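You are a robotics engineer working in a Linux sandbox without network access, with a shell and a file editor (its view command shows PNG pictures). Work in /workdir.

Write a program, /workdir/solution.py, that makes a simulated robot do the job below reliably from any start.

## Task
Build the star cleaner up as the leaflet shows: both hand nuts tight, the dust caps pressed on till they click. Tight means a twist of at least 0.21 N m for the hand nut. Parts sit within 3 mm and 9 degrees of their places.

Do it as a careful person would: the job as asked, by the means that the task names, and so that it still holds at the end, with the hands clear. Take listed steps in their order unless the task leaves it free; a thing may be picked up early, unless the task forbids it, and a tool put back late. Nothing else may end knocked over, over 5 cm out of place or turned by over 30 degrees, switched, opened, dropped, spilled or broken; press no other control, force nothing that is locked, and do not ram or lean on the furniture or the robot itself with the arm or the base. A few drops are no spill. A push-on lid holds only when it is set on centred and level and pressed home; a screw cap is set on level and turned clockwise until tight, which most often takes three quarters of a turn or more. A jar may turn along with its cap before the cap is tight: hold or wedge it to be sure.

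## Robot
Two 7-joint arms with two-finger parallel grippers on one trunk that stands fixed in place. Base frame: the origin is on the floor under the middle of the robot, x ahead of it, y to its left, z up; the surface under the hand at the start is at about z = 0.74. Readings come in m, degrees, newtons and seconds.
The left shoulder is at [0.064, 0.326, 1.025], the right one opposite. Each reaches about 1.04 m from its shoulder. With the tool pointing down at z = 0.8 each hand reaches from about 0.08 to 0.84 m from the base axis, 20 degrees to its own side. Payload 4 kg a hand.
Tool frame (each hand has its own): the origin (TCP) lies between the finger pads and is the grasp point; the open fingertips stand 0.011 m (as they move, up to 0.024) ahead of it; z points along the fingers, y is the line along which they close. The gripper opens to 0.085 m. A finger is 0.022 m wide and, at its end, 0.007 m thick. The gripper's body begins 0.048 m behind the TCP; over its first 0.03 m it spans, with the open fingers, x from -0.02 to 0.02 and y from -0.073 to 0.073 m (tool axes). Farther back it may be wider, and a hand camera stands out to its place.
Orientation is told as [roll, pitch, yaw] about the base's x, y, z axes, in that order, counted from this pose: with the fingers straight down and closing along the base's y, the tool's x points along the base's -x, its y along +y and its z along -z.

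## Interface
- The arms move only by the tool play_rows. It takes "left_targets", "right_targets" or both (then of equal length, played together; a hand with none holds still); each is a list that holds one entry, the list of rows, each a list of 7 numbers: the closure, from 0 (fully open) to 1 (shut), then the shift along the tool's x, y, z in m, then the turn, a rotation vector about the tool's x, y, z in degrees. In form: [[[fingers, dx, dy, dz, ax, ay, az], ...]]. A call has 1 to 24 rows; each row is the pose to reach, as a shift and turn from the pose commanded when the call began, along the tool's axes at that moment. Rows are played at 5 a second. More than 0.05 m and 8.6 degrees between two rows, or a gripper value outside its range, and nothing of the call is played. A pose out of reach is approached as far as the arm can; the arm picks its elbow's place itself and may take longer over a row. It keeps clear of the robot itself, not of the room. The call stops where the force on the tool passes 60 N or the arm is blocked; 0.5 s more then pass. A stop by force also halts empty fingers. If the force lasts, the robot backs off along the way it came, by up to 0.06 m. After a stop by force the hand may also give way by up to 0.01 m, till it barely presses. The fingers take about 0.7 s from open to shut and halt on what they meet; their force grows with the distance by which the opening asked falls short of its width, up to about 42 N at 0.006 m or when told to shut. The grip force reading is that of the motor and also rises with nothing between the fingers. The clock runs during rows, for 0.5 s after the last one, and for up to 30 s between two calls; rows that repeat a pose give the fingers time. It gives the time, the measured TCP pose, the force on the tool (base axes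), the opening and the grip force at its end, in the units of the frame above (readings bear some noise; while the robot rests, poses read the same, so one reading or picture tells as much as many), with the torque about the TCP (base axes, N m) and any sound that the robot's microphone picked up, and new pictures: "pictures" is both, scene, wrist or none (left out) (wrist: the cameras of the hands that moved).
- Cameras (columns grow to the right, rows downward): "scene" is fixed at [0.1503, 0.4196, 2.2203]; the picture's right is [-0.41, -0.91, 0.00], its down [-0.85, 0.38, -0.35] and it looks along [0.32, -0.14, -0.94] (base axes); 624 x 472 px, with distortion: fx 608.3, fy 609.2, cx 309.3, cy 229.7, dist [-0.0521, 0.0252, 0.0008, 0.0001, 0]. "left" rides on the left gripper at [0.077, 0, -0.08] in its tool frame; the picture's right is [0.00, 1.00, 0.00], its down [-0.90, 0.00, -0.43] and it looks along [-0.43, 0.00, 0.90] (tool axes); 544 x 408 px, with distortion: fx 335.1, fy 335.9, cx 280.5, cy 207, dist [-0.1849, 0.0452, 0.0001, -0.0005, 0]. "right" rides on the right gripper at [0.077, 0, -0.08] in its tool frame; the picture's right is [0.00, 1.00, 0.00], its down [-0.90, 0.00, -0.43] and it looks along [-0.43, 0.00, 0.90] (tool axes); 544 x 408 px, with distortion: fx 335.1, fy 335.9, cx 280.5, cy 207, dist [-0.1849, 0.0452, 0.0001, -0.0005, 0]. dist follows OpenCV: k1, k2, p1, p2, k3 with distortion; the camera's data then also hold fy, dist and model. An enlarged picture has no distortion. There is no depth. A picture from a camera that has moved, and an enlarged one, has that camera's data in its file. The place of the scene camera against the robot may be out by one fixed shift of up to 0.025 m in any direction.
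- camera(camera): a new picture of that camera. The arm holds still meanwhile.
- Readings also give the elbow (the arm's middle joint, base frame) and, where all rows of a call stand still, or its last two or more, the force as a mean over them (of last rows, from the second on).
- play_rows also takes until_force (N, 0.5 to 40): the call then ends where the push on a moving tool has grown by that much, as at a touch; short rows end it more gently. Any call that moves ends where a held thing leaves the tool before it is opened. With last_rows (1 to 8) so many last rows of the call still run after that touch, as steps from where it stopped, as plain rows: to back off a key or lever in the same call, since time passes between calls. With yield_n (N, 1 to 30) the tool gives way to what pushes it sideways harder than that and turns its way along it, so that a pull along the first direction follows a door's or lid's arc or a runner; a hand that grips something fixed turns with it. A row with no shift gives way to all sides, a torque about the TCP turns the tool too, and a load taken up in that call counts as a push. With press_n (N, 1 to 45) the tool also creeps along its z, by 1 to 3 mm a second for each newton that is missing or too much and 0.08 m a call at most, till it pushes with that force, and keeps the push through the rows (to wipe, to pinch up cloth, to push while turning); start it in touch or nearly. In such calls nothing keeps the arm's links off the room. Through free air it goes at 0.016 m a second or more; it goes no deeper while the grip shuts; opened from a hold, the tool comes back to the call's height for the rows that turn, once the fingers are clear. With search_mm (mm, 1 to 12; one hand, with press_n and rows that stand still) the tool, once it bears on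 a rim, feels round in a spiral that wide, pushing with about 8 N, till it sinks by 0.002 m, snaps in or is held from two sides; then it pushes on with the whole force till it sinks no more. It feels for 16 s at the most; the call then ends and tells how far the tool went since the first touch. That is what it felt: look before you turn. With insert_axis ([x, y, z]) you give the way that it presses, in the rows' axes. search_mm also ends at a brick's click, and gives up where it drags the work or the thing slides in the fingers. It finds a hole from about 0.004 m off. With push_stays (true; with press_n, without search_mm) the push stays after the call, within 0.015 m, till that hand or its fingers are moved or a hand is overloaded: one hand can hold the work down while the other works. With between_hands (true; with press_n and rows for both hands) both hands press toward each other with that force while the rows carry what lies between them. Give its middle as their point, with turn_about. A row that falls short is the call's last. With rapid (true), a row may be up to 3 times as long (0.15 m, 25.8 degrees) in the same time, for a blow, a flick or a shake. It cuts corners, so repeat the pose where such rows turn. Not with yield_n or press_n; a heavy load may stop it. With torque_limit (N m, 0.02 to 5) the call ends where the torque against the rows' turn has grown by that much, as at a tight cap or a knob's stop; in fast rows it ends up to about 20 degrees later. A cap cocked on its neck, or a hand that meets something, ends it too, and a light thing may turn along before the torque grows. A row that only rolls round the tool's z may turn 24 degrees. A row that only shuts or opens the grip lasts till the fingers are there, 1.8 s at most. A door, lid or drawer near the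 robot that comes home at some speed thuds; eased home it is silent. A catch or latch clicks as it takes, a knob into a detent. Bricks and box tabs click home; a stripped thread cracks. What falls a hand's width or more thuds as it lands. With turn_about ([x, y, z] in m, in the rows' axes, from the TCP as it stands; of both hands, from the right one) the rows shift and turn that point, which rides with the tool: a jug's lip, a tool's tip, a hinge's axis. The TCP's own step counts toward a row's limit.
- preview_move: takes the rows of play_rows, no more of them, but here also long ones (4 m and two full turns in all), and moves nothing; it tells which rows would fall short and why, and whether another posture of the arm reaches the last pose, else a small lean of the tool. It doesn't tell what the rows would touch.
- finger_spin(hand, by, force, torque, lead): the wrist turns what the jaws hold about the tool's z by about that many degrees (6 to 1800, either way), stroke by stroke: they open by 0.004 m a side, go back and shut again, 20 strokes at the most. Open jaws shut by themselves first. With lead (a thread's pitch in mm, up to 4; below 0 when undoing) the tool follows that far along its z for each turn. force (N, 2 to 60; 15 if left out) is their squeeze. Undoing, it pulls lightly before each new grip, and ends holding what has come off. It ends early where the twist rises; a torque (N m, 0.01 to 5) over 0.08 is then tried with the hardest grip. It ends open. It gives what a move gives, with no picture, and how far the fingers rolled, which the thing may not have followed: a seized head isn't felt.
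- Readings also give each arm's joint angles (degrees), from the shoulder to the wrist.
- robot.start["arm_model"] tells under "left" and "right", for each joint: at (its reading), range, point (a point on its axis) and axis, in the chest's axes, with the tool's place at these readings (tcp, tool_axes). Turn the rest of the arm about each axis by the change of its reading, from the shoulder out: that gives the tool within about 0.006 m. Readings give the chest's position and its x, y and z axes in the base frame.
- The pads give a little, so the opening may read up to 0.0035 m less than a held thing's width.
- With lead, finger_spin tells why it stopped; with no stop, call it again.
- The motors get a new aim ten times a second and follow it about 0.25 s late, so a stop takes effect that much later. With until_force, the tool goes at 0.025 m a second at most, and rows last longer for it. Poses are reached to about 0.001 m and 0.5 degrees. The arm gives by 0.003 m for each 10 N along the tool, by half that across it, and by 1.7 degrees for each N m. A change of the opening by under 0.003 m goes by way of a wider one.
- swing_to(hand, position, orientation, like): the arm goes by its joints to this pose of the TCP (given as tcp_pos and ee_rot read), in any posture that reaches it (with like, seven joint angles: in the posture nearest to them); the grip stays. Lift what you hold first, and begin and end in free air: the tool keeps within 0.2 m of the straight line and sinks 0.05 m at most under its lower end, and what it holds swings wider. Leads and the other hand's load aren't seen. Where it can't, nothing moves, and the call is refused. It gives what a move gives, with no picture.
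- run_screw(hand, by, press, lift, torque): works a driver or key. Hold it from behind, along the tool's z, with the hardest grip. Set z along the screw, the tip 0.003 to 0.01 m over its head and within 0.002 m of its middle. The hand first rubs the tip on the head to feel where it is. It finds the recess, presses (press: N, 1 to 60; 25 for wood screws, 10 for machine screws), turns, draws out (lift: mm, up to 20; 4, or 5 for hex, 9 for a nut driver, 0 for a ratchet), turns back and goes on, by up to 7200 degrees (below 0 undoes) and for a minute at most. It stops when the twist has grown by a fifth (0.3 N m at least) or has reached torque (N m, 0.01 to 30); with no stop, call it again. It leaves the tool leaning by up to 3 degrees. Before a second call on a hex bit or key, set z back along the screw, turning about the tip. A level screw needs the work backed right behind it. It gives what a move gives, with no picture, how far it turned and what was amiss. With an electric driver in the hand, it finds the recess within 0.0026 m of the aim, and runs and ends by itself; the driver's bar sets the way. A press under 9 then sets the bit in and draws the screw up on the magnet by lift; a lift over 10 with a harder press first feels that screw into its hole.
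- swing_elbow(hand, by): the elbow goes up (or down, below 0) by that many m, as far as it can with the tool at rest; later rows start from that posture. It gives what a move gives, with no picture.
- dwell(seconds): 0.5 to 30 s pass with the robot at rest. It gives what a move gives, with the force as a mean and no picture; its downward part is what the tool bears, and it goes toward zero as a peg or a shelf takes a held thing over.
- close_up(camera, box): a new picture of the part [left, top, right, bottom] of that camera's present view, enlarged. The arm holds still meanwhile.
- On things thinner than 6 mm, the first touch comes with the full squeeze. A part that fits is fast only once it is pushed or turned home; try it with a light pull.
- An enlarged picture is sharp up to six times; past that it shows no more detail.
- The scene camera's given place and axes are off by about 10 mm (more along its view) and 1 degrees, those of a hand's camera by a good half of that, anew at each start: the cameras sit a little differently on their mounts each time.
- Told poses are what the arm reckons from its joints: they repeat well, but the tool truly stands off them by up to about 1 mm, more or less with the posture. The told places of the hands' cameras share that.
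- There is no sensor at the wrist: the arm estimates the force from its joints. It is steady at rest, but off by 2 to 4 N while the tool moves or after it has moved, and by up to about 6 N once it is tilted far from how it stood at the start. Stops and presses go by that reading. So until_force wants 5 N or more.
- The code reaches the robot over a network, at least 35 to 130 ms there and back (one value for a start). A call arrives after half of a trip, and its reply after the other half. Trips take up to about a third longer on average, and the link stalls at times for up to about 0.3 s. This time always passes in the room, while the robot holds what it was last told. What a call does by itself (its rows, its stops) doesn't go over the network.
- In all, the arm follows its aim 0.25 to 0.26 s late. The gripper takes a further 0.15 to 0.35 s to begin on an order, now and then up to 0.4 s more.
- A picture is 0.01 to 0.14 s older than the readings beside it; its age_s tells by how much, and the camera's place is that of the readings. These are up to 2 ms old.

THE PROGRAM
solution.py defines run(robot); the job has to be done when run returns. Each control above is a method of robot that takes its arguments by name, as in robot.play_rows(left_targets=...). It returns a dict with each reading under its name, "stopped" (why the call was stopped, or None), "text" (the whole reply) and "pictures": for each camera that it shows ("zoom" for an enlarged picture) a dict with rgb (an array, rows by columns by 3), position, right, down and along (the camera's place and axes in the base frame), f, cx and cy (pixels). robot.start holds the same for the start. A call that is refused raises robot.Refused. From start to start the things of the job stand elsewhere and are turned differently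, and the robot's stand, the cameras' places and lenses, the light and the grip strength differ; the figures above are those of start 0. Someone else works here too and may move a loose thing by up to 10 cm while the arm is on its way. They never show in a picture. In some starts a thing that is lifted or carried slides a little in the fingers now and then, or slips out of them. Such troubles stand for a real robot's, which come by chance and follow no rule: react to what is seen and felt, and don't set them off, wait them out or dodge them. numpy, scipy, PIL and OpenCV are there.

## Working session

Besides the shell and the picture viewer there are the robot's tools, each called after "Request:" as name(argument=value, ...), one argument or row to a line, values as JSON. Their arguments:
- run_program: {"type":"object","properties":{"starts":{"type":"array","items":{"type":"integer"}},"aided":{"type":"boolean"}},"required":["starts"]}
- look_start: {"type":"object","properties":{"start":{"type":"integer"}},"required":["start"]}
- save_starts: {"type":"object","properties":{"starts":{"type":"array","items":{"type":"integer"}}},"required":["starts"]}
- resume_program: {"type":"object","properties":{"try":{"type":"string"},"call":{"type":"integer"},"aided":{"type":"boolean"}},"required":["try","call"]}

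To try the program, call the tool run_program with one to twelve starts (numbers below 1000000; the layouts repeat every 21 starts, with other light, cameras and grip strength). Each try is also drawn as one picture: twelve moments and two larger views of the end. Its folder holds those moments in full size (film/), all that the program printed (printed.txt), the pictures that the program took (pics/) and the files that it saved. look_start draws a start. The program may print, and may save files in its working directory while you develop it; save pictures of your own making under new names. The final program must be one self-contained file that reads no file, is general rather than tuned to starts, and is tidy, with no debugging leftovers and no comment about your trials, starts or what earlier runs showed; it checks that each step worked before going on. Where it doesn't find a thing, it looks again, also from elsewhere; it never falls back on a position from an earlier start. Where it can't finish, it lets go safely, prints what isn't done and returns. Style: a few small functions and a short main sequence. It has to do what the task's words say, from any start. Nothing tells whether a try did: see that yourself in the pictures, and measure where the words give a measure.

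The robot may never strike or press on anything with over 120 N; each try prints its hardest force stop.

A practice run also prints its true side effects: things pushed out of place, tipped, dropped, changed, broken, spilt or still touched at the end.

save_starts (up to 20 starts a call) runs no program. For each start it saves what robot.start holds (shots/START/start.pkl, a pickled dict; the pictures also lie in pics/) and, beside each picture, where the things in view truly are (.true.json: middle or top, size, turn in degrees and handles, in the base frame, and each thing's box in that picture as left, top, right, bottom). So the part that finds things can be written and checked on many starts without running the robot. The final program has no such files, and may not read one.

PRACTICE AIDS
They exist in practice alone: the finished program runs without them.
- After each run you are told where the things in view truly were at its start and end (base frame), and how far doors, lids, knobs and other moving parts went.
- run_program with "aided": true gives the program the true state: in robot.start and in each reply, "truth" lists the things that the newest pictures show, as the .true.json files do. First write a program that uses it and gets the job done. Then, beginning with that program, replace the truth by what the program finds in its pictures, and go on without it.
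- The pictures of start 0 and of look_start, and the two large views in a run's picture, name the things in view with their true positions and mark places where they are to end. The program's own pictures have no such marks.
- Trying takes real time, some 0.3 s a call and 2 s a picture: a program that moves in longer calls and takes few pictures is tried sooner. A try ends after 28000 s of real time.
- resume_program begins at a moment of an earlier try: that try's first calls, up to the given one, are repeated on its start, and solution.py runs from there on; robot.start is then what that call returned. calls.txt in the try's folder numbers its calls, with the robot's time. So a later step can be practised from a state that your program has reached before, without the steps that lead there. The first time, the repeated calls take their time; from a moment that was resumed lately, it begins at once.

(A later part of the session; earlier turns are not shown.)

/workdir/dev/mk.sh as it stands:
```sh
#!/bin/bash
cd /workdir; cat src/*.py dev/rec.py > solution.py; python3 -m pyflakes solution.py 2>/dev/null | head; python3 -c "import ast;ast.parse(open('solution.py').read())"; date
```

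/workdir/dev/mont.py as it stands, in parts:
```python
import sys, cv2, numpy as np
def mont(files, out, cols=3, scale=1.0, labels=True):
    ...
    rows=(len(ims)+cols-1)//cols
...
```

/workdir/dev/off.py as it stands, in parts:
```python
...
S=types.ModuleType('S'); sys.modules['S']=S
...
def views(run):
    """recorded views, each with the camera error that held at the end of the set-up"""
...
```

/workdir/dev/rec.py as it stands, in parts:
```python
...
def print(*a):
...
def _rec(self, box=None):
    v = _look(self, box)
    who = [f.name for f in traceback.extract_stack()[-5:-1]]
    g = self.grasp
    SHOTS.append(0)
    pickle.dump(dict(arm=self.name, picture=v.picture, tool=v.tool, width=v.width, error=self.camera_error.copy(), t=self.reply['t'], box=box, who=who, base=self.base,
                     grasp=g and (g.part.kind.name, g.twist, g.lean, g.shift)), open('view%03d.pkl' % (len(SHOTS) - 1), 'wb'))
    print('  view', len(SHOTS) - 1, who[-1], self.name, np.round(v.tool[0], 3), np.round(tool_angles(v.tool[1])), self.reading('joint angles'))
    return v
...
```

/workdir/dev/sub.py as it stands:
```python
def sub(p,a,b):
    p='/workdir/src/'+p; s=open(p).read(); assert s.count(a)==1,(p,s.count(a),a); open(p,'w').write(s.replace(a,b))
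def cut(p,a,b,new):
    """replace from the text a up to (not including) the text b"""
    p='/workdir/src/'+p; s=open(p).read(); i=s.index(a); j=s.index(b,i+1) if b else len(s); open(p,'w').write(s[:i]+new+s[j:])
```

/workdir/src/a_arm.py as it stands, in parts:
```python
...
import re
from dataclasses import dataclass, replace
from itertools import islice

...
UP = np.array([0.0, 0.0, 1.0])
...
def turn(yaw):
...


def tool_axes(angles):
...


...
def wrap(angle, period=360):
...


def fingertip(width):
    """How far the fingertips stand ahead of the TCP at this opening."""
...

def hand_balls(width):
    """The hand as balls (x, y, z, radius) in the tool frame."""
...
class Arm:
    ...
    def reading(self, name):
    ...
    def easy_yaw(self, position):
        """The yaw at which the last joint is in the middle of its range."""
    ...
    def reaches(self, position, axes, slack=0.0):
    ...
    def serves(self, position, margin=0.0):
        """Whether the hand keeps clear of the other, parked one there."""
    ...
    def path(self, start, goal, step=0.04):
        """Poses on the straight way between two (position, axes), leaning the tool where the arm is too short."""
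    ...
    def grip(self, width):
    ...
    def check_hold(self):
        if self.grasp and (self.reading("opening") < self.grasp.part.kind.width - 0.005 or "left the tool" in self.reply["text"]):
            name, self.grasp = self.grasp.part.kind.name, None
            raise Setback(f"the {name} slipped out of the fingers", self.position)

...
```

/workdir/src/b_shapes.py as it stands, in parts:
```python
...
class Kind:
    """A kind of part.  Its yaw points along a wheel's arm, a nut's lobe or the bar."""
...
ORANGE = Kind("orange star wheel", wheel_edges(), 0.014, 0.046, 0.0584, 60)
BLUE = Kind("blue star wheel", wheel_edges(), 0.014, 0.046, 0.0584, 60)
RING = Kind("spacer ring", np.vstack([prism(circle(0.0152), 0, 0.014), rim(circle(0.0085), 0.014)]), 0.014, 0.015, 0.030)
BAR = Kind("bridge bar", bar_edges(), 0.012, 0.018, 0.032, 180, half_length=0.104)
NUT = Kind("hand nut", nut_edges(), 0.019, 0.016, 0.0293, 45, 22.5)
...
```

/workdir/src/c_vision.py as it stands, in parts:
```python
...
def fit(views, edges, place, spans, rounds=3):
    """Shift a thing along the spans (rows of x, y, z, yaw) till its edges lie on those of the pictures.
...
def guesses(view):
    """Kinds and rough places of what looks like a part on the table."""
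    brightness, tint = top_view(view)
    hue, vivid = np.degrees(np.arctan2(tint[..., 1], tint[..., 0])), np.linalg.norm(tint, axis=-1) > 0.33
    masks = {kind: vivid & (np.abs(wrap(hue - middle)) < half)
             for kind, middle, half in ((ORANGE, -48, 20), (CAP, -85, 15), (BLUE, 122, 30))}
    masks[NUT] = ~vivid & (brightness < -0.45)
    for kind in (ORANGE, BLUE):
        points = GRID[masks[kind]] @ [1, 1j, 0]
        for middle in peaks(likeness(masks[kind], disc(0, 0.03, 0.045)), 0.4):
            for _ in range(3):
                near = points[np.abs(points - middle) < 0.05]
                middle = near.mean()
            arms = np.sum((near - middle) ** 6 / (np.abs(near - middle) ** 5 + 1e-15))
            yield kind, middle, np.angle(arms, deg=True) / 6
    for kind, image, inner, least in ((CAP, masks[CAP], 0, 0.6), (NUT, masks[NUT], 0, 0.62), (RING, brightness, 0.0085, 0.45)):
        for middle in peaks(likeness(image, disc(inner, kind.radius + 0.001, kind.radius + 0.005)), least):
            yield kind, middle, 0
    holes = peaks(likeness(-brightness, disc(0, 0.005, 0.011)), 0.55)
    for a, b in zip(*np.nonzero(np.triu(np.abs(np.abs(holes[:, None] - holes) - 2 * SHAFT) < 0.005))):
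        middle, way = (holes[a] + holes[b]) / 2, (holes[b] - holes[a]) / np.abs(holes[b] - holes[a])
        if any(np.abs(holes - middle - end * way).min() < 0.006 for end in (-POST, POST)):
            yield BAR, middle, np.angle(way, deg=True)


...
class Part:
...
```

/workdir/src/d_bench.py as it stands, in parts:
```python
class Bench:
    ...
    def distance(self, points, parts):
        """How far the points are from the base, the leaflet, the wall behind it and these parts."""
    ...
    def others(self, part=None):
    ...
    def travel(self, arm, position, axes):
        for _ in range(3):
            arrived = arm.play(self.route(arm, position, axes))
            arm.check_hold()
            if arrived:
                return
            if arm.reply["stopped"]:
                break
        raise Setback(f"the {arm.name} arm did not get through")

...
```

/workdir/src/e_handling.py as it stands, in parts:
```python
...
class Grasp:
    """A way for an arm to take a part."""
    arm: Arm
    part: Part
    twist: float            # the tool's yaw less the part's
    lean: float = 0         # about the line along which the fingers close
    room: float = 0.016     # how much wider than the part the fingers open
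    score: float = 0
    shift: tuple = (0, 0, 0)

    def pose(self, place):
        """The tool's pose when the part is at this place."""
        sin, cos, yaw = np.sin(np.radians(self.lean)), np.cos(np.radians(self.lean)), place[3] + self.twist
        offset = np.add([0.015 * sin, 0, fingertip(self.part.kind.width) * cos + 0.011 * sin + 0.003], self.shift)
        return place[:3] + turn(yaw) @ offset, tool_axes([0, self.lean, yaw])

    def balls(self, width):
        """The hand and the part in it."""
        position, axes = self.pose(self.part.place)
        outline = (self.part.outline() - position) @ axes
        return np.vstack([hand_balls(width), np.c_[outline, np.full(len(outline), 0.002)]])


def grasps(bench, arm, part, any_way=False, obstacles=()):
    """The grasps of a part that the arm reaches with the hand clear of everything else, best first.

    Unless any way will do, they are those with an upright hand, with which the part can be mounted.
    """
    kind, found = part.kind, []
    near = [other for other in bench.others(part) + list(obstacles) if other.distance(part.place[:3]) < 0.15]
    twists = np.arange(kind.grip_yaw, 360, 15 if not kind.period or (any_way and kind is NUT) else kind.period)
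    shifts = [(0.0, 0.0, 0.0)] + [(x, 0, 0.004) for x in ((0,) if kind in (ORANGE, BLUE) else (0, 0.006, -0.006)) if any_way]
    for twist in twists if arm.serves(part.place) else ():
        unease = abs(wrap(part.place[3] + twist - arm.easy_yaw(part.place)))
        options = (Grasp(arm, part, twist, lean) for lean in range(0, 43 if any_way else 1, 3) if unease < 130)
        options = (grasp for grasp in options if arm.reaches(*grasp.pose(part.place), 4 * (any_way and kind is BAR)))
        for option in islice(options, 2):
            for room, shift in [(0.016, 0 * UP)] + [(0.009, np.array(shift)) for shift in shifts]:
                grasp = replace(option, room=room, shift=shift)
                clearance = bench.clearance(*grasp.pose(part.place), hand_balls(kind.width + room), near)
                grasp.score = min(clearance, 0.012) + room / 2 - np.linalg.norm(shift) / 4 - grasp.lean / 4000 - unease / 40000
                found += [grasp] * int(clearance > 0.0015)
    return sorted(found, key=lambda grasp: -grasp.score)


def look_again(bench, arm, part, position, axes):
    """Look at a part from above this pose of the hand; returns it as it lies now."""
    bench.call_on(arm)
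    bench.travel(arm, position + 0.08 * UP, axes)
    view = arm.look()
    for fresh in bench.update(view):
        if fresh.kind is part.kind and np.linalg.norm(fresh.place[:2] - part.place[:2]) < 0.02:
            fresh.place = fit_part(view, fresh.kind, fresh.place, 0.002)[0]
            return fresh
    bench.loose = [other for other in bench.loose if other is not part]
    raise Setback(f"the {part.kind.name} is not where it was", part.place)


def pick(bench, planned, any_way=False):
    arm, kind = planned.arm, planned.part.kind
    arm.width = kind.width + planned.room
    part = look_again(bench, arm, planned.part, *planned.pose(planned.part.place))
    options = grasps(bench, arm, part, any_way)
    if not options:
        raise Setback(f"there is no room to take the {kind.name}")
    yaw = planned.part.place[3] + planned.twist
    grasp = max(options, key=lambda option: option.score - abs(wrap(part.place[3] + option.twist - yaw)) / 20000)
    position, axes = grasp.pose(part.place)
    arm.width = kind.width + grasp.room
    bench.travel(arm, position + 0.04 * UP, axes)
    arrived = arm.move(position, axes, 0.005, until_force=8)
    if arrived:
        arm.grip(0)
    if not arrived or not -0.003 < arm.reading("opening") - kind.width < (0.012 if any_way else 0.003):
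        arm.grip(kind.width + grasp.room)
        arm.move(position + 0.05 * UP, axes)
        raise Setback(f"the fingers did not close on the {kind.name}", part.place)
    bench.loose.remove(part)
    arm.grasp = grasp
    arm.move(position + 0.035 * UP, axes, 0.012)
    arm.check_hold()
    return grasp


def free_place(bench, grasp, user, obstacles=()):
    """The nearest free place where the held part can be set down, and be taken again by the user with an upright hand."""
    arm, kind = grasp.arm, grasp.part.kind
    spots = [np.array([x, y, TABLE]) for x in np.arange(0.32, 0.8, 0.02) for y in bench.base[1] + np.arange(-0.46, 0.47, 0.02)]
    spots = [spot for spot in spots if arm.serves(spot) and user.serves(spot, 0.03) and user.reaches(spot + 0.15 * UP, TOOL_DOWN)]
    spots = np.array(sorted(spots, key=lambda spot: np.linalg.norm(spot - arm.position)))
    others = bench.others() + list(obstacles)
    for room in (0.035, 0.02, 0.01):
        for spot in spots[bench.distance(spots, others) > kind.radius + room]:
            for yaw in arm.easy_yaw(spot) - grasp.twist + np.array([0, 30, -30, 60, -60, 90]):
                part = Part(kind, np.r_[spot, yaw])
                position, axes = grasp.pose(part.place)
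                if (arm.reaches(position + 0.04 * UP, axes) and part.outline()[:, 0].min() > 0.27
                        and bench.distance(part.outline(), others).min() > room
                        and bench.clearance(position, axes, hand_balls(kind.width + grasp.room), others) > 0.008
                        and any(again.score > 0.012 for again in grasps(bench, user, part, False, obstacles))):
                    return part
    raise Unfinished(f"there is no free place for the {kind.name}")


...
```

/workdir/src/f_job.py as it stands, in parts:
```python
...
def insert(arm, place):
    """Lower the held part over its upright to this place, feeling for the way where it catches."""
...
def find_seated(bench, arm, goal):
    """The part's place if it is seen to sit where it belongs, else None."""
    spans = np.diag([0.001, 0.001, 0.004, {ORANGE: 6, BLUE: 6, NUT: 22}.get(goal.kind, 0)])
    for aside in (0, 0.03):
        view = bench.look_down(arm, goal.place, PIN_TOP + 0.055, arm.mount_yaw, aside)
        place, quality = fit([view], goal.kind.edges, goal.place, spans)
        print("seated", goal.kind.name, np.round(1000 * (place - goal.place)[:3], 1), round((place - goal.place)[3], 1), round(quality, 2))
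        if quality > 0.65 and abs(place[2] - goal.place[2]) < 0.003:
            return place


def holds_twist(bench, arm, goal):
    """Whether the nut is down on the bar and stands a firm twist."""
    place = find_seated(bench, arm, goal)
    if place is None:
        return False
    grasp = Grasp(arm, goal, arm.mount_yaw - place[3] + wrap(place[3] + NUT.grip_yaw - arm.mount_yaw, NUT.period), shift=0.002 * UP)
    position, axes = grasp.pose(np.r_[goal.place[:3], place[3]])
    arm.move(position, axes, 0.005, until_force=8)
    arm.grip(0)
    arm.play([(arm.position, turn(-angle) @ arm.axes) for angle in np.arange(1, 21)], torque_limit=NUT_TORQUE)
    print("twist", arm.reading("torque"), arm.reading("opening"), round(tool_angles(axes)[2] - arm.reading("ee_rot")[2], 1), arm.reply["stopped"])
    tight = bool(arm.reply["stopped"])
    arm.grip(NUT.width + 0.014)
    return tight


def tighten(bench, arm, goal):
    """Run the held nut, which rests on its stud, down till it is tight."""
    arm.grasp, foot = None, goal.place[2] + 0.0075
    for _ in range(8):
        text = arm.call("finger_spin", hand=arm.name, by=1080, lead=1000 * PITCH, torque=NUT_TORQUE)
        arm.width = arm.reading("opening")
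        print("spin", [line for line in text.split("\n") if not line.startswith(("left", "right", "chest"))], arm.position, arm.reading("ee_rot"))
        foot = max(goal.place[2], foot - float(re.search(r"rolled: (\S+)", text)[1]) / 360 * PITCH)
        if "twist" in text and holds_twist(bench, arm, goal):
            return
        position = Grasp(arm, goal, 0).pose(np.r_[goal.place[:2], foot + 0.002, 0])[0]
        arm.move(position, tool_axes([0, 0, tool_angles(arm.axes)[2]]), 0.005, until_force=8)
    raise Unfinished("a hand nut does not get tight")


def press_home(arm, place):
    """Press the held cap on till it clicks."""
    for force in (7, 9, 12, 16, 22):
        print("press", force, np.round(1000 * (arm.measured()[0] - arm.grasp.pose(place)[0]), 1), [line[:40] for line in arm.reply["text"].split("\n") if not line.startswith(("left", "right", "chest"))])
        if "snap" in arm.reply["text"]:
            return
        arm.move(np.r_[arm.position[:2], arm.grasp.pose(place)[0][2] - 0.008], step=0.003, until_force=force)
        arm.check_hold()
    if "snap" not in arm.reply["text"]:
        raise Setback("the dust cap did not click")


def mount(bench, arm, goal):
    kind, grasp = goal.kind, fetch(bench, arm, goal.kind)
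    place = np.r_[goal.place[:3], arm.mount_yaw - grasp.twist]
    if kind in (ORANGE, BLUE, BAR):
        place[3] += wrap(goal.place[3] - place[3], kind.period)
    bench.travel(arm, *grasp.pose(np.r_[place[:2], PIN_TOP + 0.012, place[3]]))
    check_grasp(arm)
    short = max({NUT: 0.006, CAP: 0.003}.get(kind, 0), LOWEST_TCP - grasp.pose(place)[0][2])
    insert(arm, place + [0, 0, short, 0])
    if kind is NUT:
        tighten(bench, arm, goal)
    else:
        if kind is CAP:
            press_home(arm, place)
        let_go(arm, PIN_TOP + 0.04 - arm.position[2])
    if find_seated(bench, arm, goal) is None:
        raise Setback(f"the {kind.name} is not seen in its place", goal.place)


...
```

View /workdir/dev/m1.png

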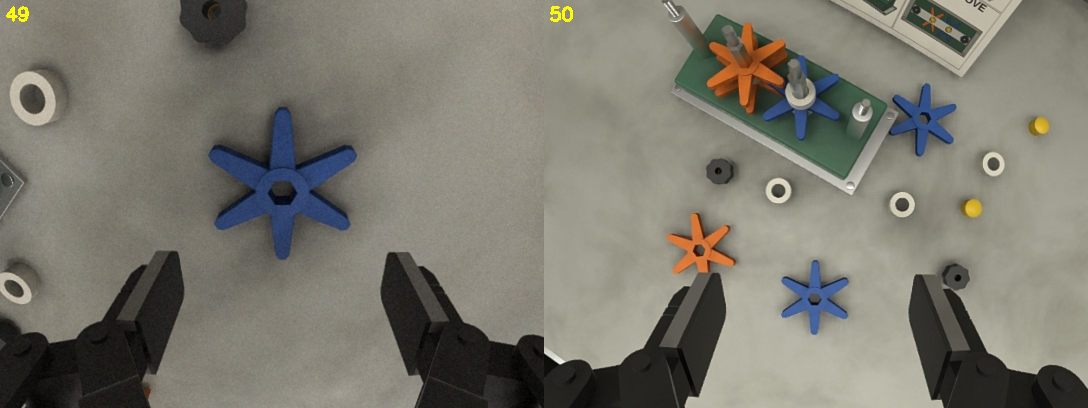

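```bash
cd /workdir && cat > dev/e1.py <<'EOF'
import sys; sys.path.insert(0,'/workdir/dev')
from sub import *
sub('a_arm.py','self.grasp.part.kind.width - 0.005','self.grasp.width - 0.005')
sub('d_bench.py','''            if arm.reply["stopped"]:
                break
''','''            if arm.reply["stopped"] and "left the tool" not in arm.reply["stopped"]:
                break
''')
cut('e_handling.py','    twist: float ','    def balls','''    twist: float            # the tool's yaw less the part's
    width: float            # of the part between the fingers
    room: float = 0.016     # how much wider the fingers open
    shift: tuple = (0, 0, 0)
    lean: float = 0         # about the line along which the fingers close
    score: float = 0

    def pose(self, place):
        """The tool's pose when the part is at this place."""
        sin, cos, yaw = np.sin(np.radians(self.lean)), np.cos(np.radians(self.lean)), place[3] + self.twist
        offset = np.add([0.015 * sin, 0, fingertip(self.width) * cos + 0.011 * sin + 0.003], self.shift)
        return place[:3] + turn(yaw) @ offset, tool_axes([0, self.lean, yaw])

''')
cut('e_handling.py','def grasps(','def look_again','''def holds(kind, any_way):
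    """Ways to hold a part: a grasp's width, room and shift, and the most that it may lean."""
    most = (9 if kind in WHEELS else 42) * any_way
    ways = [(kind.width, room, (0, 0, 0), most) for room in (0.016, 0.009)]
    if any_way and kind in WHEELS:      # by one of its arms
        ways += [(0.010, 0.012, (x, 0, z), 42) for x in (0.034, -0.034) for z in (0, 0.003)]
    elif any_way:
        ways += [(kind.width, 0.009, (x, 0, 0.004), 42) for x in (0, 0.006, -0.006)]
    return ways


def grasps(bench, arm, part, any_way=False, obstacles=()):
    """The grasps of a part that the arm reaches with the hand clear of everything else, best first.

    Unless any way will do, they are those with an upright hand, with which the part can be mounted.
    """
    kind, found = part.kind, []
    near = [other for other in bench.others(part) + list(obstacles) if other.distance(part.place[:3]) < 0.15]
    twists = np.arange(kind.grip_yaw, 360, 15 if not kind.period or (any_way and kind is NUT) else kind.period)
    for twist, (*hold, most) in product(twists if arm.serves(part.place) else (), holds(kind, any_way)):
        unease = abs(wrap(part.place[3] + twist - arm.easy_yaw(part.place)))
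        options = (Grasp(arm, part, twist, *hold, lean) for lean in range(0, most + 1, 3) if unease < 130)
        options = (grasp for grasp in options if arm.reaches(*grasp.pose(part.place), 4 * (any_way and kind is BAR)))
        for grasp in islice(options, 2):
            clearance = bench.clearance(*grasp.pose(part.place), hand_balls(grasp.width + grasp.room), near)
            off_centre = min(np.linalg.norm(grasp.shift), 0.008)
            grasp.score = min(clearance, 0.012) + grasp.room / 2 - off_centre / 4 - grasp.lean / 4000 - unease / 40000
            found += [grasp] * int(clearance > 0.0015)
    return sorted(found, key=lambda grasp: -grasp.score)


''')
sub('a_arm.py','from itertools import islice','from itertools import islice, product')
sub('a_arm.py','from dataclasses import dataclass, replace','from dataclasses import dataclass')
sub('b_shapes.py','RING = Kind(','WHEELS = ORANGE, BLUE\nRING = Kind(')
sub('c_vision.py','for kind in (ORANGE, BLUE):','for kind in WHEELS:')
sub('e_handling.py','arm.width = kind.width + planned.room','arm.width = planned.width + planned.room')
sub('e_handling.py','arm.width = kind.width + grasp.room','arm.width = grasp.width + grasp.room')
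sub('e_handling.py','arm.reading("opening") - kind.width < (0.012 if any_way else 0.003):\n        arm.grip(kind.width + grasp.room)','arm.reading("opening") - grasp.width < (0.012 if any_way else 0.003):\n        arm.grip(grasp.width + grasp.room)')
sub('e_handling.py','hand_balls(kind.width + grasp.room), others)','hand_balls(grasp.width + grasp.room), others)')
sub('f_job.py','''    grasp = Grasp(arm, goal, arm.mount_yaw - place[3] + wrap(place[3] + NUT.grip_yaw - arm.mount_yaw, NUT.period), shift=0.002 * UP)
''','''    twist = arm.mount_yaw - place[3] + wrap(place[3] + NUT.grip_yaw - arm.mount_yaw, NUT.period)
    grasp = Grasp(arm, goal, twist, NUT.width, shift=0.002 * UP)
''')
sub('f_job.py','Grasp(arm, goal, 0).pose','Grasp(arm, goal, 0, NUT.width).pose')
sub('f_job.py','(7, 9, 12, 16, 22)','(12, 15, 19, 24, 30)')
sub('f_job.py','[0][2] - 0.008], step=0.003','[0][2] - 0.03], step=0.002')
sub('f_job.py','if kind in (ORANGE, BLUE, BAR):','if kind in (*WHEELS, BAR):')
EOF
python3 dev/e1.py; grep -n "kind.width" src/*.py; sed -i "s/grasp=g and (g.part.kind.name, g.twist, g.lean, g.shift)/grasp=g and (g.part.kind.name, g.twist, g.lean, g.shift, g.width)/; s/'G(%s %s yaw %.0f lean %.0f room %.3f sc %.4f)' % (\(.*\), x.score)/'G(%s %s yaw %.0f lean %.0f room %.3f sh %s sc %.4f)' % (\1, x.shift, x.score)/" dev/rec.py; dev/mk.sh; cat dev/plan_test.py | head -40; time python3 dev/plan_test.py 2>&1 | cut -c1-250 | tail -30
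```

```text
src/e_handling.py:31:    ways = [(kind.width, room, (0, 0, 0), most) for room in (0.016, 0.009)]
src/e_handling.py:35:        ways += [(kind.width, 0.009, (x, 0, 0.004), 42) for x in (0, 0.006, -0.006)]
src/f_job.py:30:    edges = kind.edges[np.abs((placed(kind.edges[:, :3], expected)[0] - position) @ axes[:, 1]) < kind.width / 2 + 0.002]
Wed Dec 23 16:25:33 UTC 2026
import sys,time; sys.path.insert(0,'dev')
from off import *
def bench_of(s):
    arms,V=calibrated(s); A=[arms['left'],arms['right']]
    vs=sorted([v for v in V if v.tool[0][2]>1 and v.tool[0][0]>0.6],key=lambda v:abs(v.tool[0][1]-YB[s]))
    base=np.array([0.6745,YB[s],0.74,0]); b=S.Bench(A,base,S.find_leaflet(vs[:2],base))
    for v in V:
        if v.tool[0][2]>1: b.update(v)
    return b
import os
B={}
if os.path.exists('dev/benches.pkl'): B=pickle.load(open('dev/benches.pkl','rb'))
else:
    for s in range(11):
        b=bench_of(s); B[s]=(b.base,b.leaflet,[(p.kind.name,p.place) for p in b.loose])
    pickle.dump(B,open('dev/benches.pkl','wb'))
K={k.name:k for k in (S.ORANGE,S.BLUE,S.RING,S.BAR,S.NUT,S.CAP)}
def make(s):
    r=FakeRobot(); b=S.Bench([S.Arm(r,'left',1),S.Arm(r,'right',-1)],*B[s][:2]); b.loose=[S.Part(K[n],p.copy()) for n,p in B[s][2]]; return b
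if __name__=='__main__':
  for s in range(11):
    b=make(s); fin=[S.seat(b.base,*st) for st in S.plan()]; out=[]; t=time.time()
    for p in b.loose:
        best=lambda o:max([g for a in b.arms for g in S.grasps(b,a,p,True,o)],key=lambda g:g.score,default=None)
        g,f=best(()),best(fin)
        if f is None or f.score<0.012: out.append('%s(%.3f,%.3f) now %s fin %s'%(p.kind.name,*p.place[:2],g and '%.4f/l%d/r%.0f/z%.0f'%(g.score,g.lean,g.room*1e3,g.shift[2]*1e3),f and '%.4f'%f.score))
    print(s,len(b.loose),round(time.time()-t,1),out)
0 17 2.2 ['hand nut(0.748,0.023) now 0.0087/l6/r9/z4 fin None']
1 16 1.9 ['spacer ring(0.787,-0.046) now 0.0168/l12/r16/z0 fin 0.0111']
2 17 1.8 ['spacer ring(0.782,0.023) now 0.0168/l12/r16/z0 fin 0.0069']
3 16 2.0 ['spacer ring(0.775,-0.081) now 0.0184/l6/r16/z0 fin None', 'hand nut(0.593,-0.065) now 0.0076/l0/r9/z4 fin None']
4 17 1.8 []
5 17 1.9 ['dust cap(0.749,0.208) now 0.0144/l0/r9/z4 fin None', 'spacer ring(0.766,0.311) now 0.0200/l0/r16/z0 fin 0.0063']
6 17 1.6 ['spacer ring(0.773,-0.105) now 0.0184/l6/r16/z0 fin None']
7 17 2.0 ['spacer ring(0.771,-0.020) now 0.0175/l9/r16/z0 fin None', 'spacer ring(0.584,-0.116) now 0.0169/l0/r16/z0 fin 0.0066']
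8 17 2.0 []
9 17 1.9 ['bridge bar(0.901,0.286) now None fin None', 'spacer ring(0.771,0.001) now 0.0159/l12/r16/z0 fin 0.0011', 'dust cap(0.749,-0.128) now 0.0142/l0/r9/z4 fin None']
10 17 1.6 ['spacer ring(0.571,-0.070) now 0.0193/l0/r16/z0 fin 0.0093', 'hand nut(0.830,-0.282) now 0.0097/l12/r16/z0 fin 0.0097']
real	0m21.326s
user	0m21.455s
sys	0m0.056s
```

```bash
cd /workdir && cat > dev/seat_test.py <<'EOF'
import sys; sys.path.insert(0,'dev')
from off import *
K={k.name:k for k in (S.ORANGE,S.BLUE,S.RING,S.BAR,S.NUT,S.CAP)}
def cases(run):
    arms,V=views(run); goal=None; out=[]
    for l in open(f'runs/{run}/log.txt'):
        m=re.search(r'> mount  \w+ ([a-z ]+)(\[.*\])',l)
        if m: goal=S.Part(K[m[1]],np.array(eval(m[2])))
        m=re.search(r'view (\d+) look_down',l)
        if m and goal: out.append((V[int(m[1])],goal,int(m[1])))
    return out
if __name__=='__main__':
  R={}
  for run in sys.argv[1:]:
    C=cases(run)
    for i,(v,g,n) in enumerate(C):
        def q(g,v=v):
            spans=np.diag([0.001,0.001,0.004,{S.ORANGE:6,S.BLUE:6,S.NUT:22}.get(g.kind,0)])
            p,q=S.fit([v],g.kind.edges,g.place,spans); return q,1000*(p[2]-g.place[2])
        R.setdefault(('pos',g.kind.name),[]).append(q(g)+(run,n))
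        nxt=[h for _,h,_ in C[i+1:] if np.linalg.norm(h.place[:2]-g.place[:2])<0.04 and h.place[2]>g.place[2]+0.005]
        if nxt: R.setdefault(('neg',nxt[0].kind.name),[]).append(q(nxt[0])+(run,n))
  for k,x in sorted(R.items(),key=lambda kv:kv[0][::-1]):
    a=np.array([e[:2] for e in x]); w=x[a[:,0].argmin() if k[0]=='pos' else a[:,0].argmax()]
    print(k,len(x),np.percentile(a[:,0],[0,10,50,90,100]).round(2),np.percentile(a[:,1],[0,50,100]).round(1),w[2:])
EOF
python3 dev/seat_test.py $(ls runs | grep ^018)
```

```text
('neg', 'blue star wheel') 25 [0.18 0.23 0.35 0.38 0.41] [-5.8 -4.6  5.8] ('018_start7', 51)
('pos', 'blue star wheel') 24 [0.81 0.82 0.84 0.88 0.89] [-2.6 -1.6  2.2] ('018_start8', 48)
('neg', 'bridge bar') 16 [0.26 0.27 0.32 0.37 0.39] [-5.8  2.8  5.8] ('018_start6', 61)
('pos', 'bridge bar') 8 [0.68 0.73 0.89 0.9  0.91] [-0.8  0.2  0.6] ('018_start0', 74)
('neg', 'dust cap') 2 [0.16 0.17 0.23 0.28 0.3 ] [4.3 5.1 5.8] ('018_start2', 68)
('pos', 'dust cap') 3 [1. 1. 1. 1. 1.] [-2.2 -1.6 -1.4] ('018_start0', 94)
('pos', 'hand nut') 32 [0.92 0.93 0.95 0.97 0.98] [-1.4 -0.3  1.4] ('018_start7', 82)
('neg', 'orange star wheel') 17 [0.35 0.36 0.42 0.46 0.47] [-5.8  5.7  5.8] ('018_start4', 39)
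('pos', 'orange star wheel') 24 [0.81 0.83 0.85 0.89 0.91] [-1.9 -0.6  2.4] ('018_start4', 60)
('neg', 'spacer ring') 40 [0.27 0.3  0.39 0.51 0.64] [-5.8  0.1  5.8] ('018_start7', 61)
('pos', 'spacer ring') 50 [0.75 0.78 0.81 0.89 0.91] [-1.4  0.7  3.6] ('018_start2', 34)
```

```bash
cd /workdir && python3 - <<'EOF'
import sys; sys.path.insert(0,'/workdir/dev')
from sub import *
sub('f_job.py','quality > 0.65 and abs(place[2] - goal.place[2]) < 0.003','quality > 0.6 and abs(place[2] - goal.place[2]) < 0.0045')
sub('f_job.py','for aside in (0, 0.03):','for aside in (0, 0.03, -0.03):')
EOF
dev/mk.sh
```

```text
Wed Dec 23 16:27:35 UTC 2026
```

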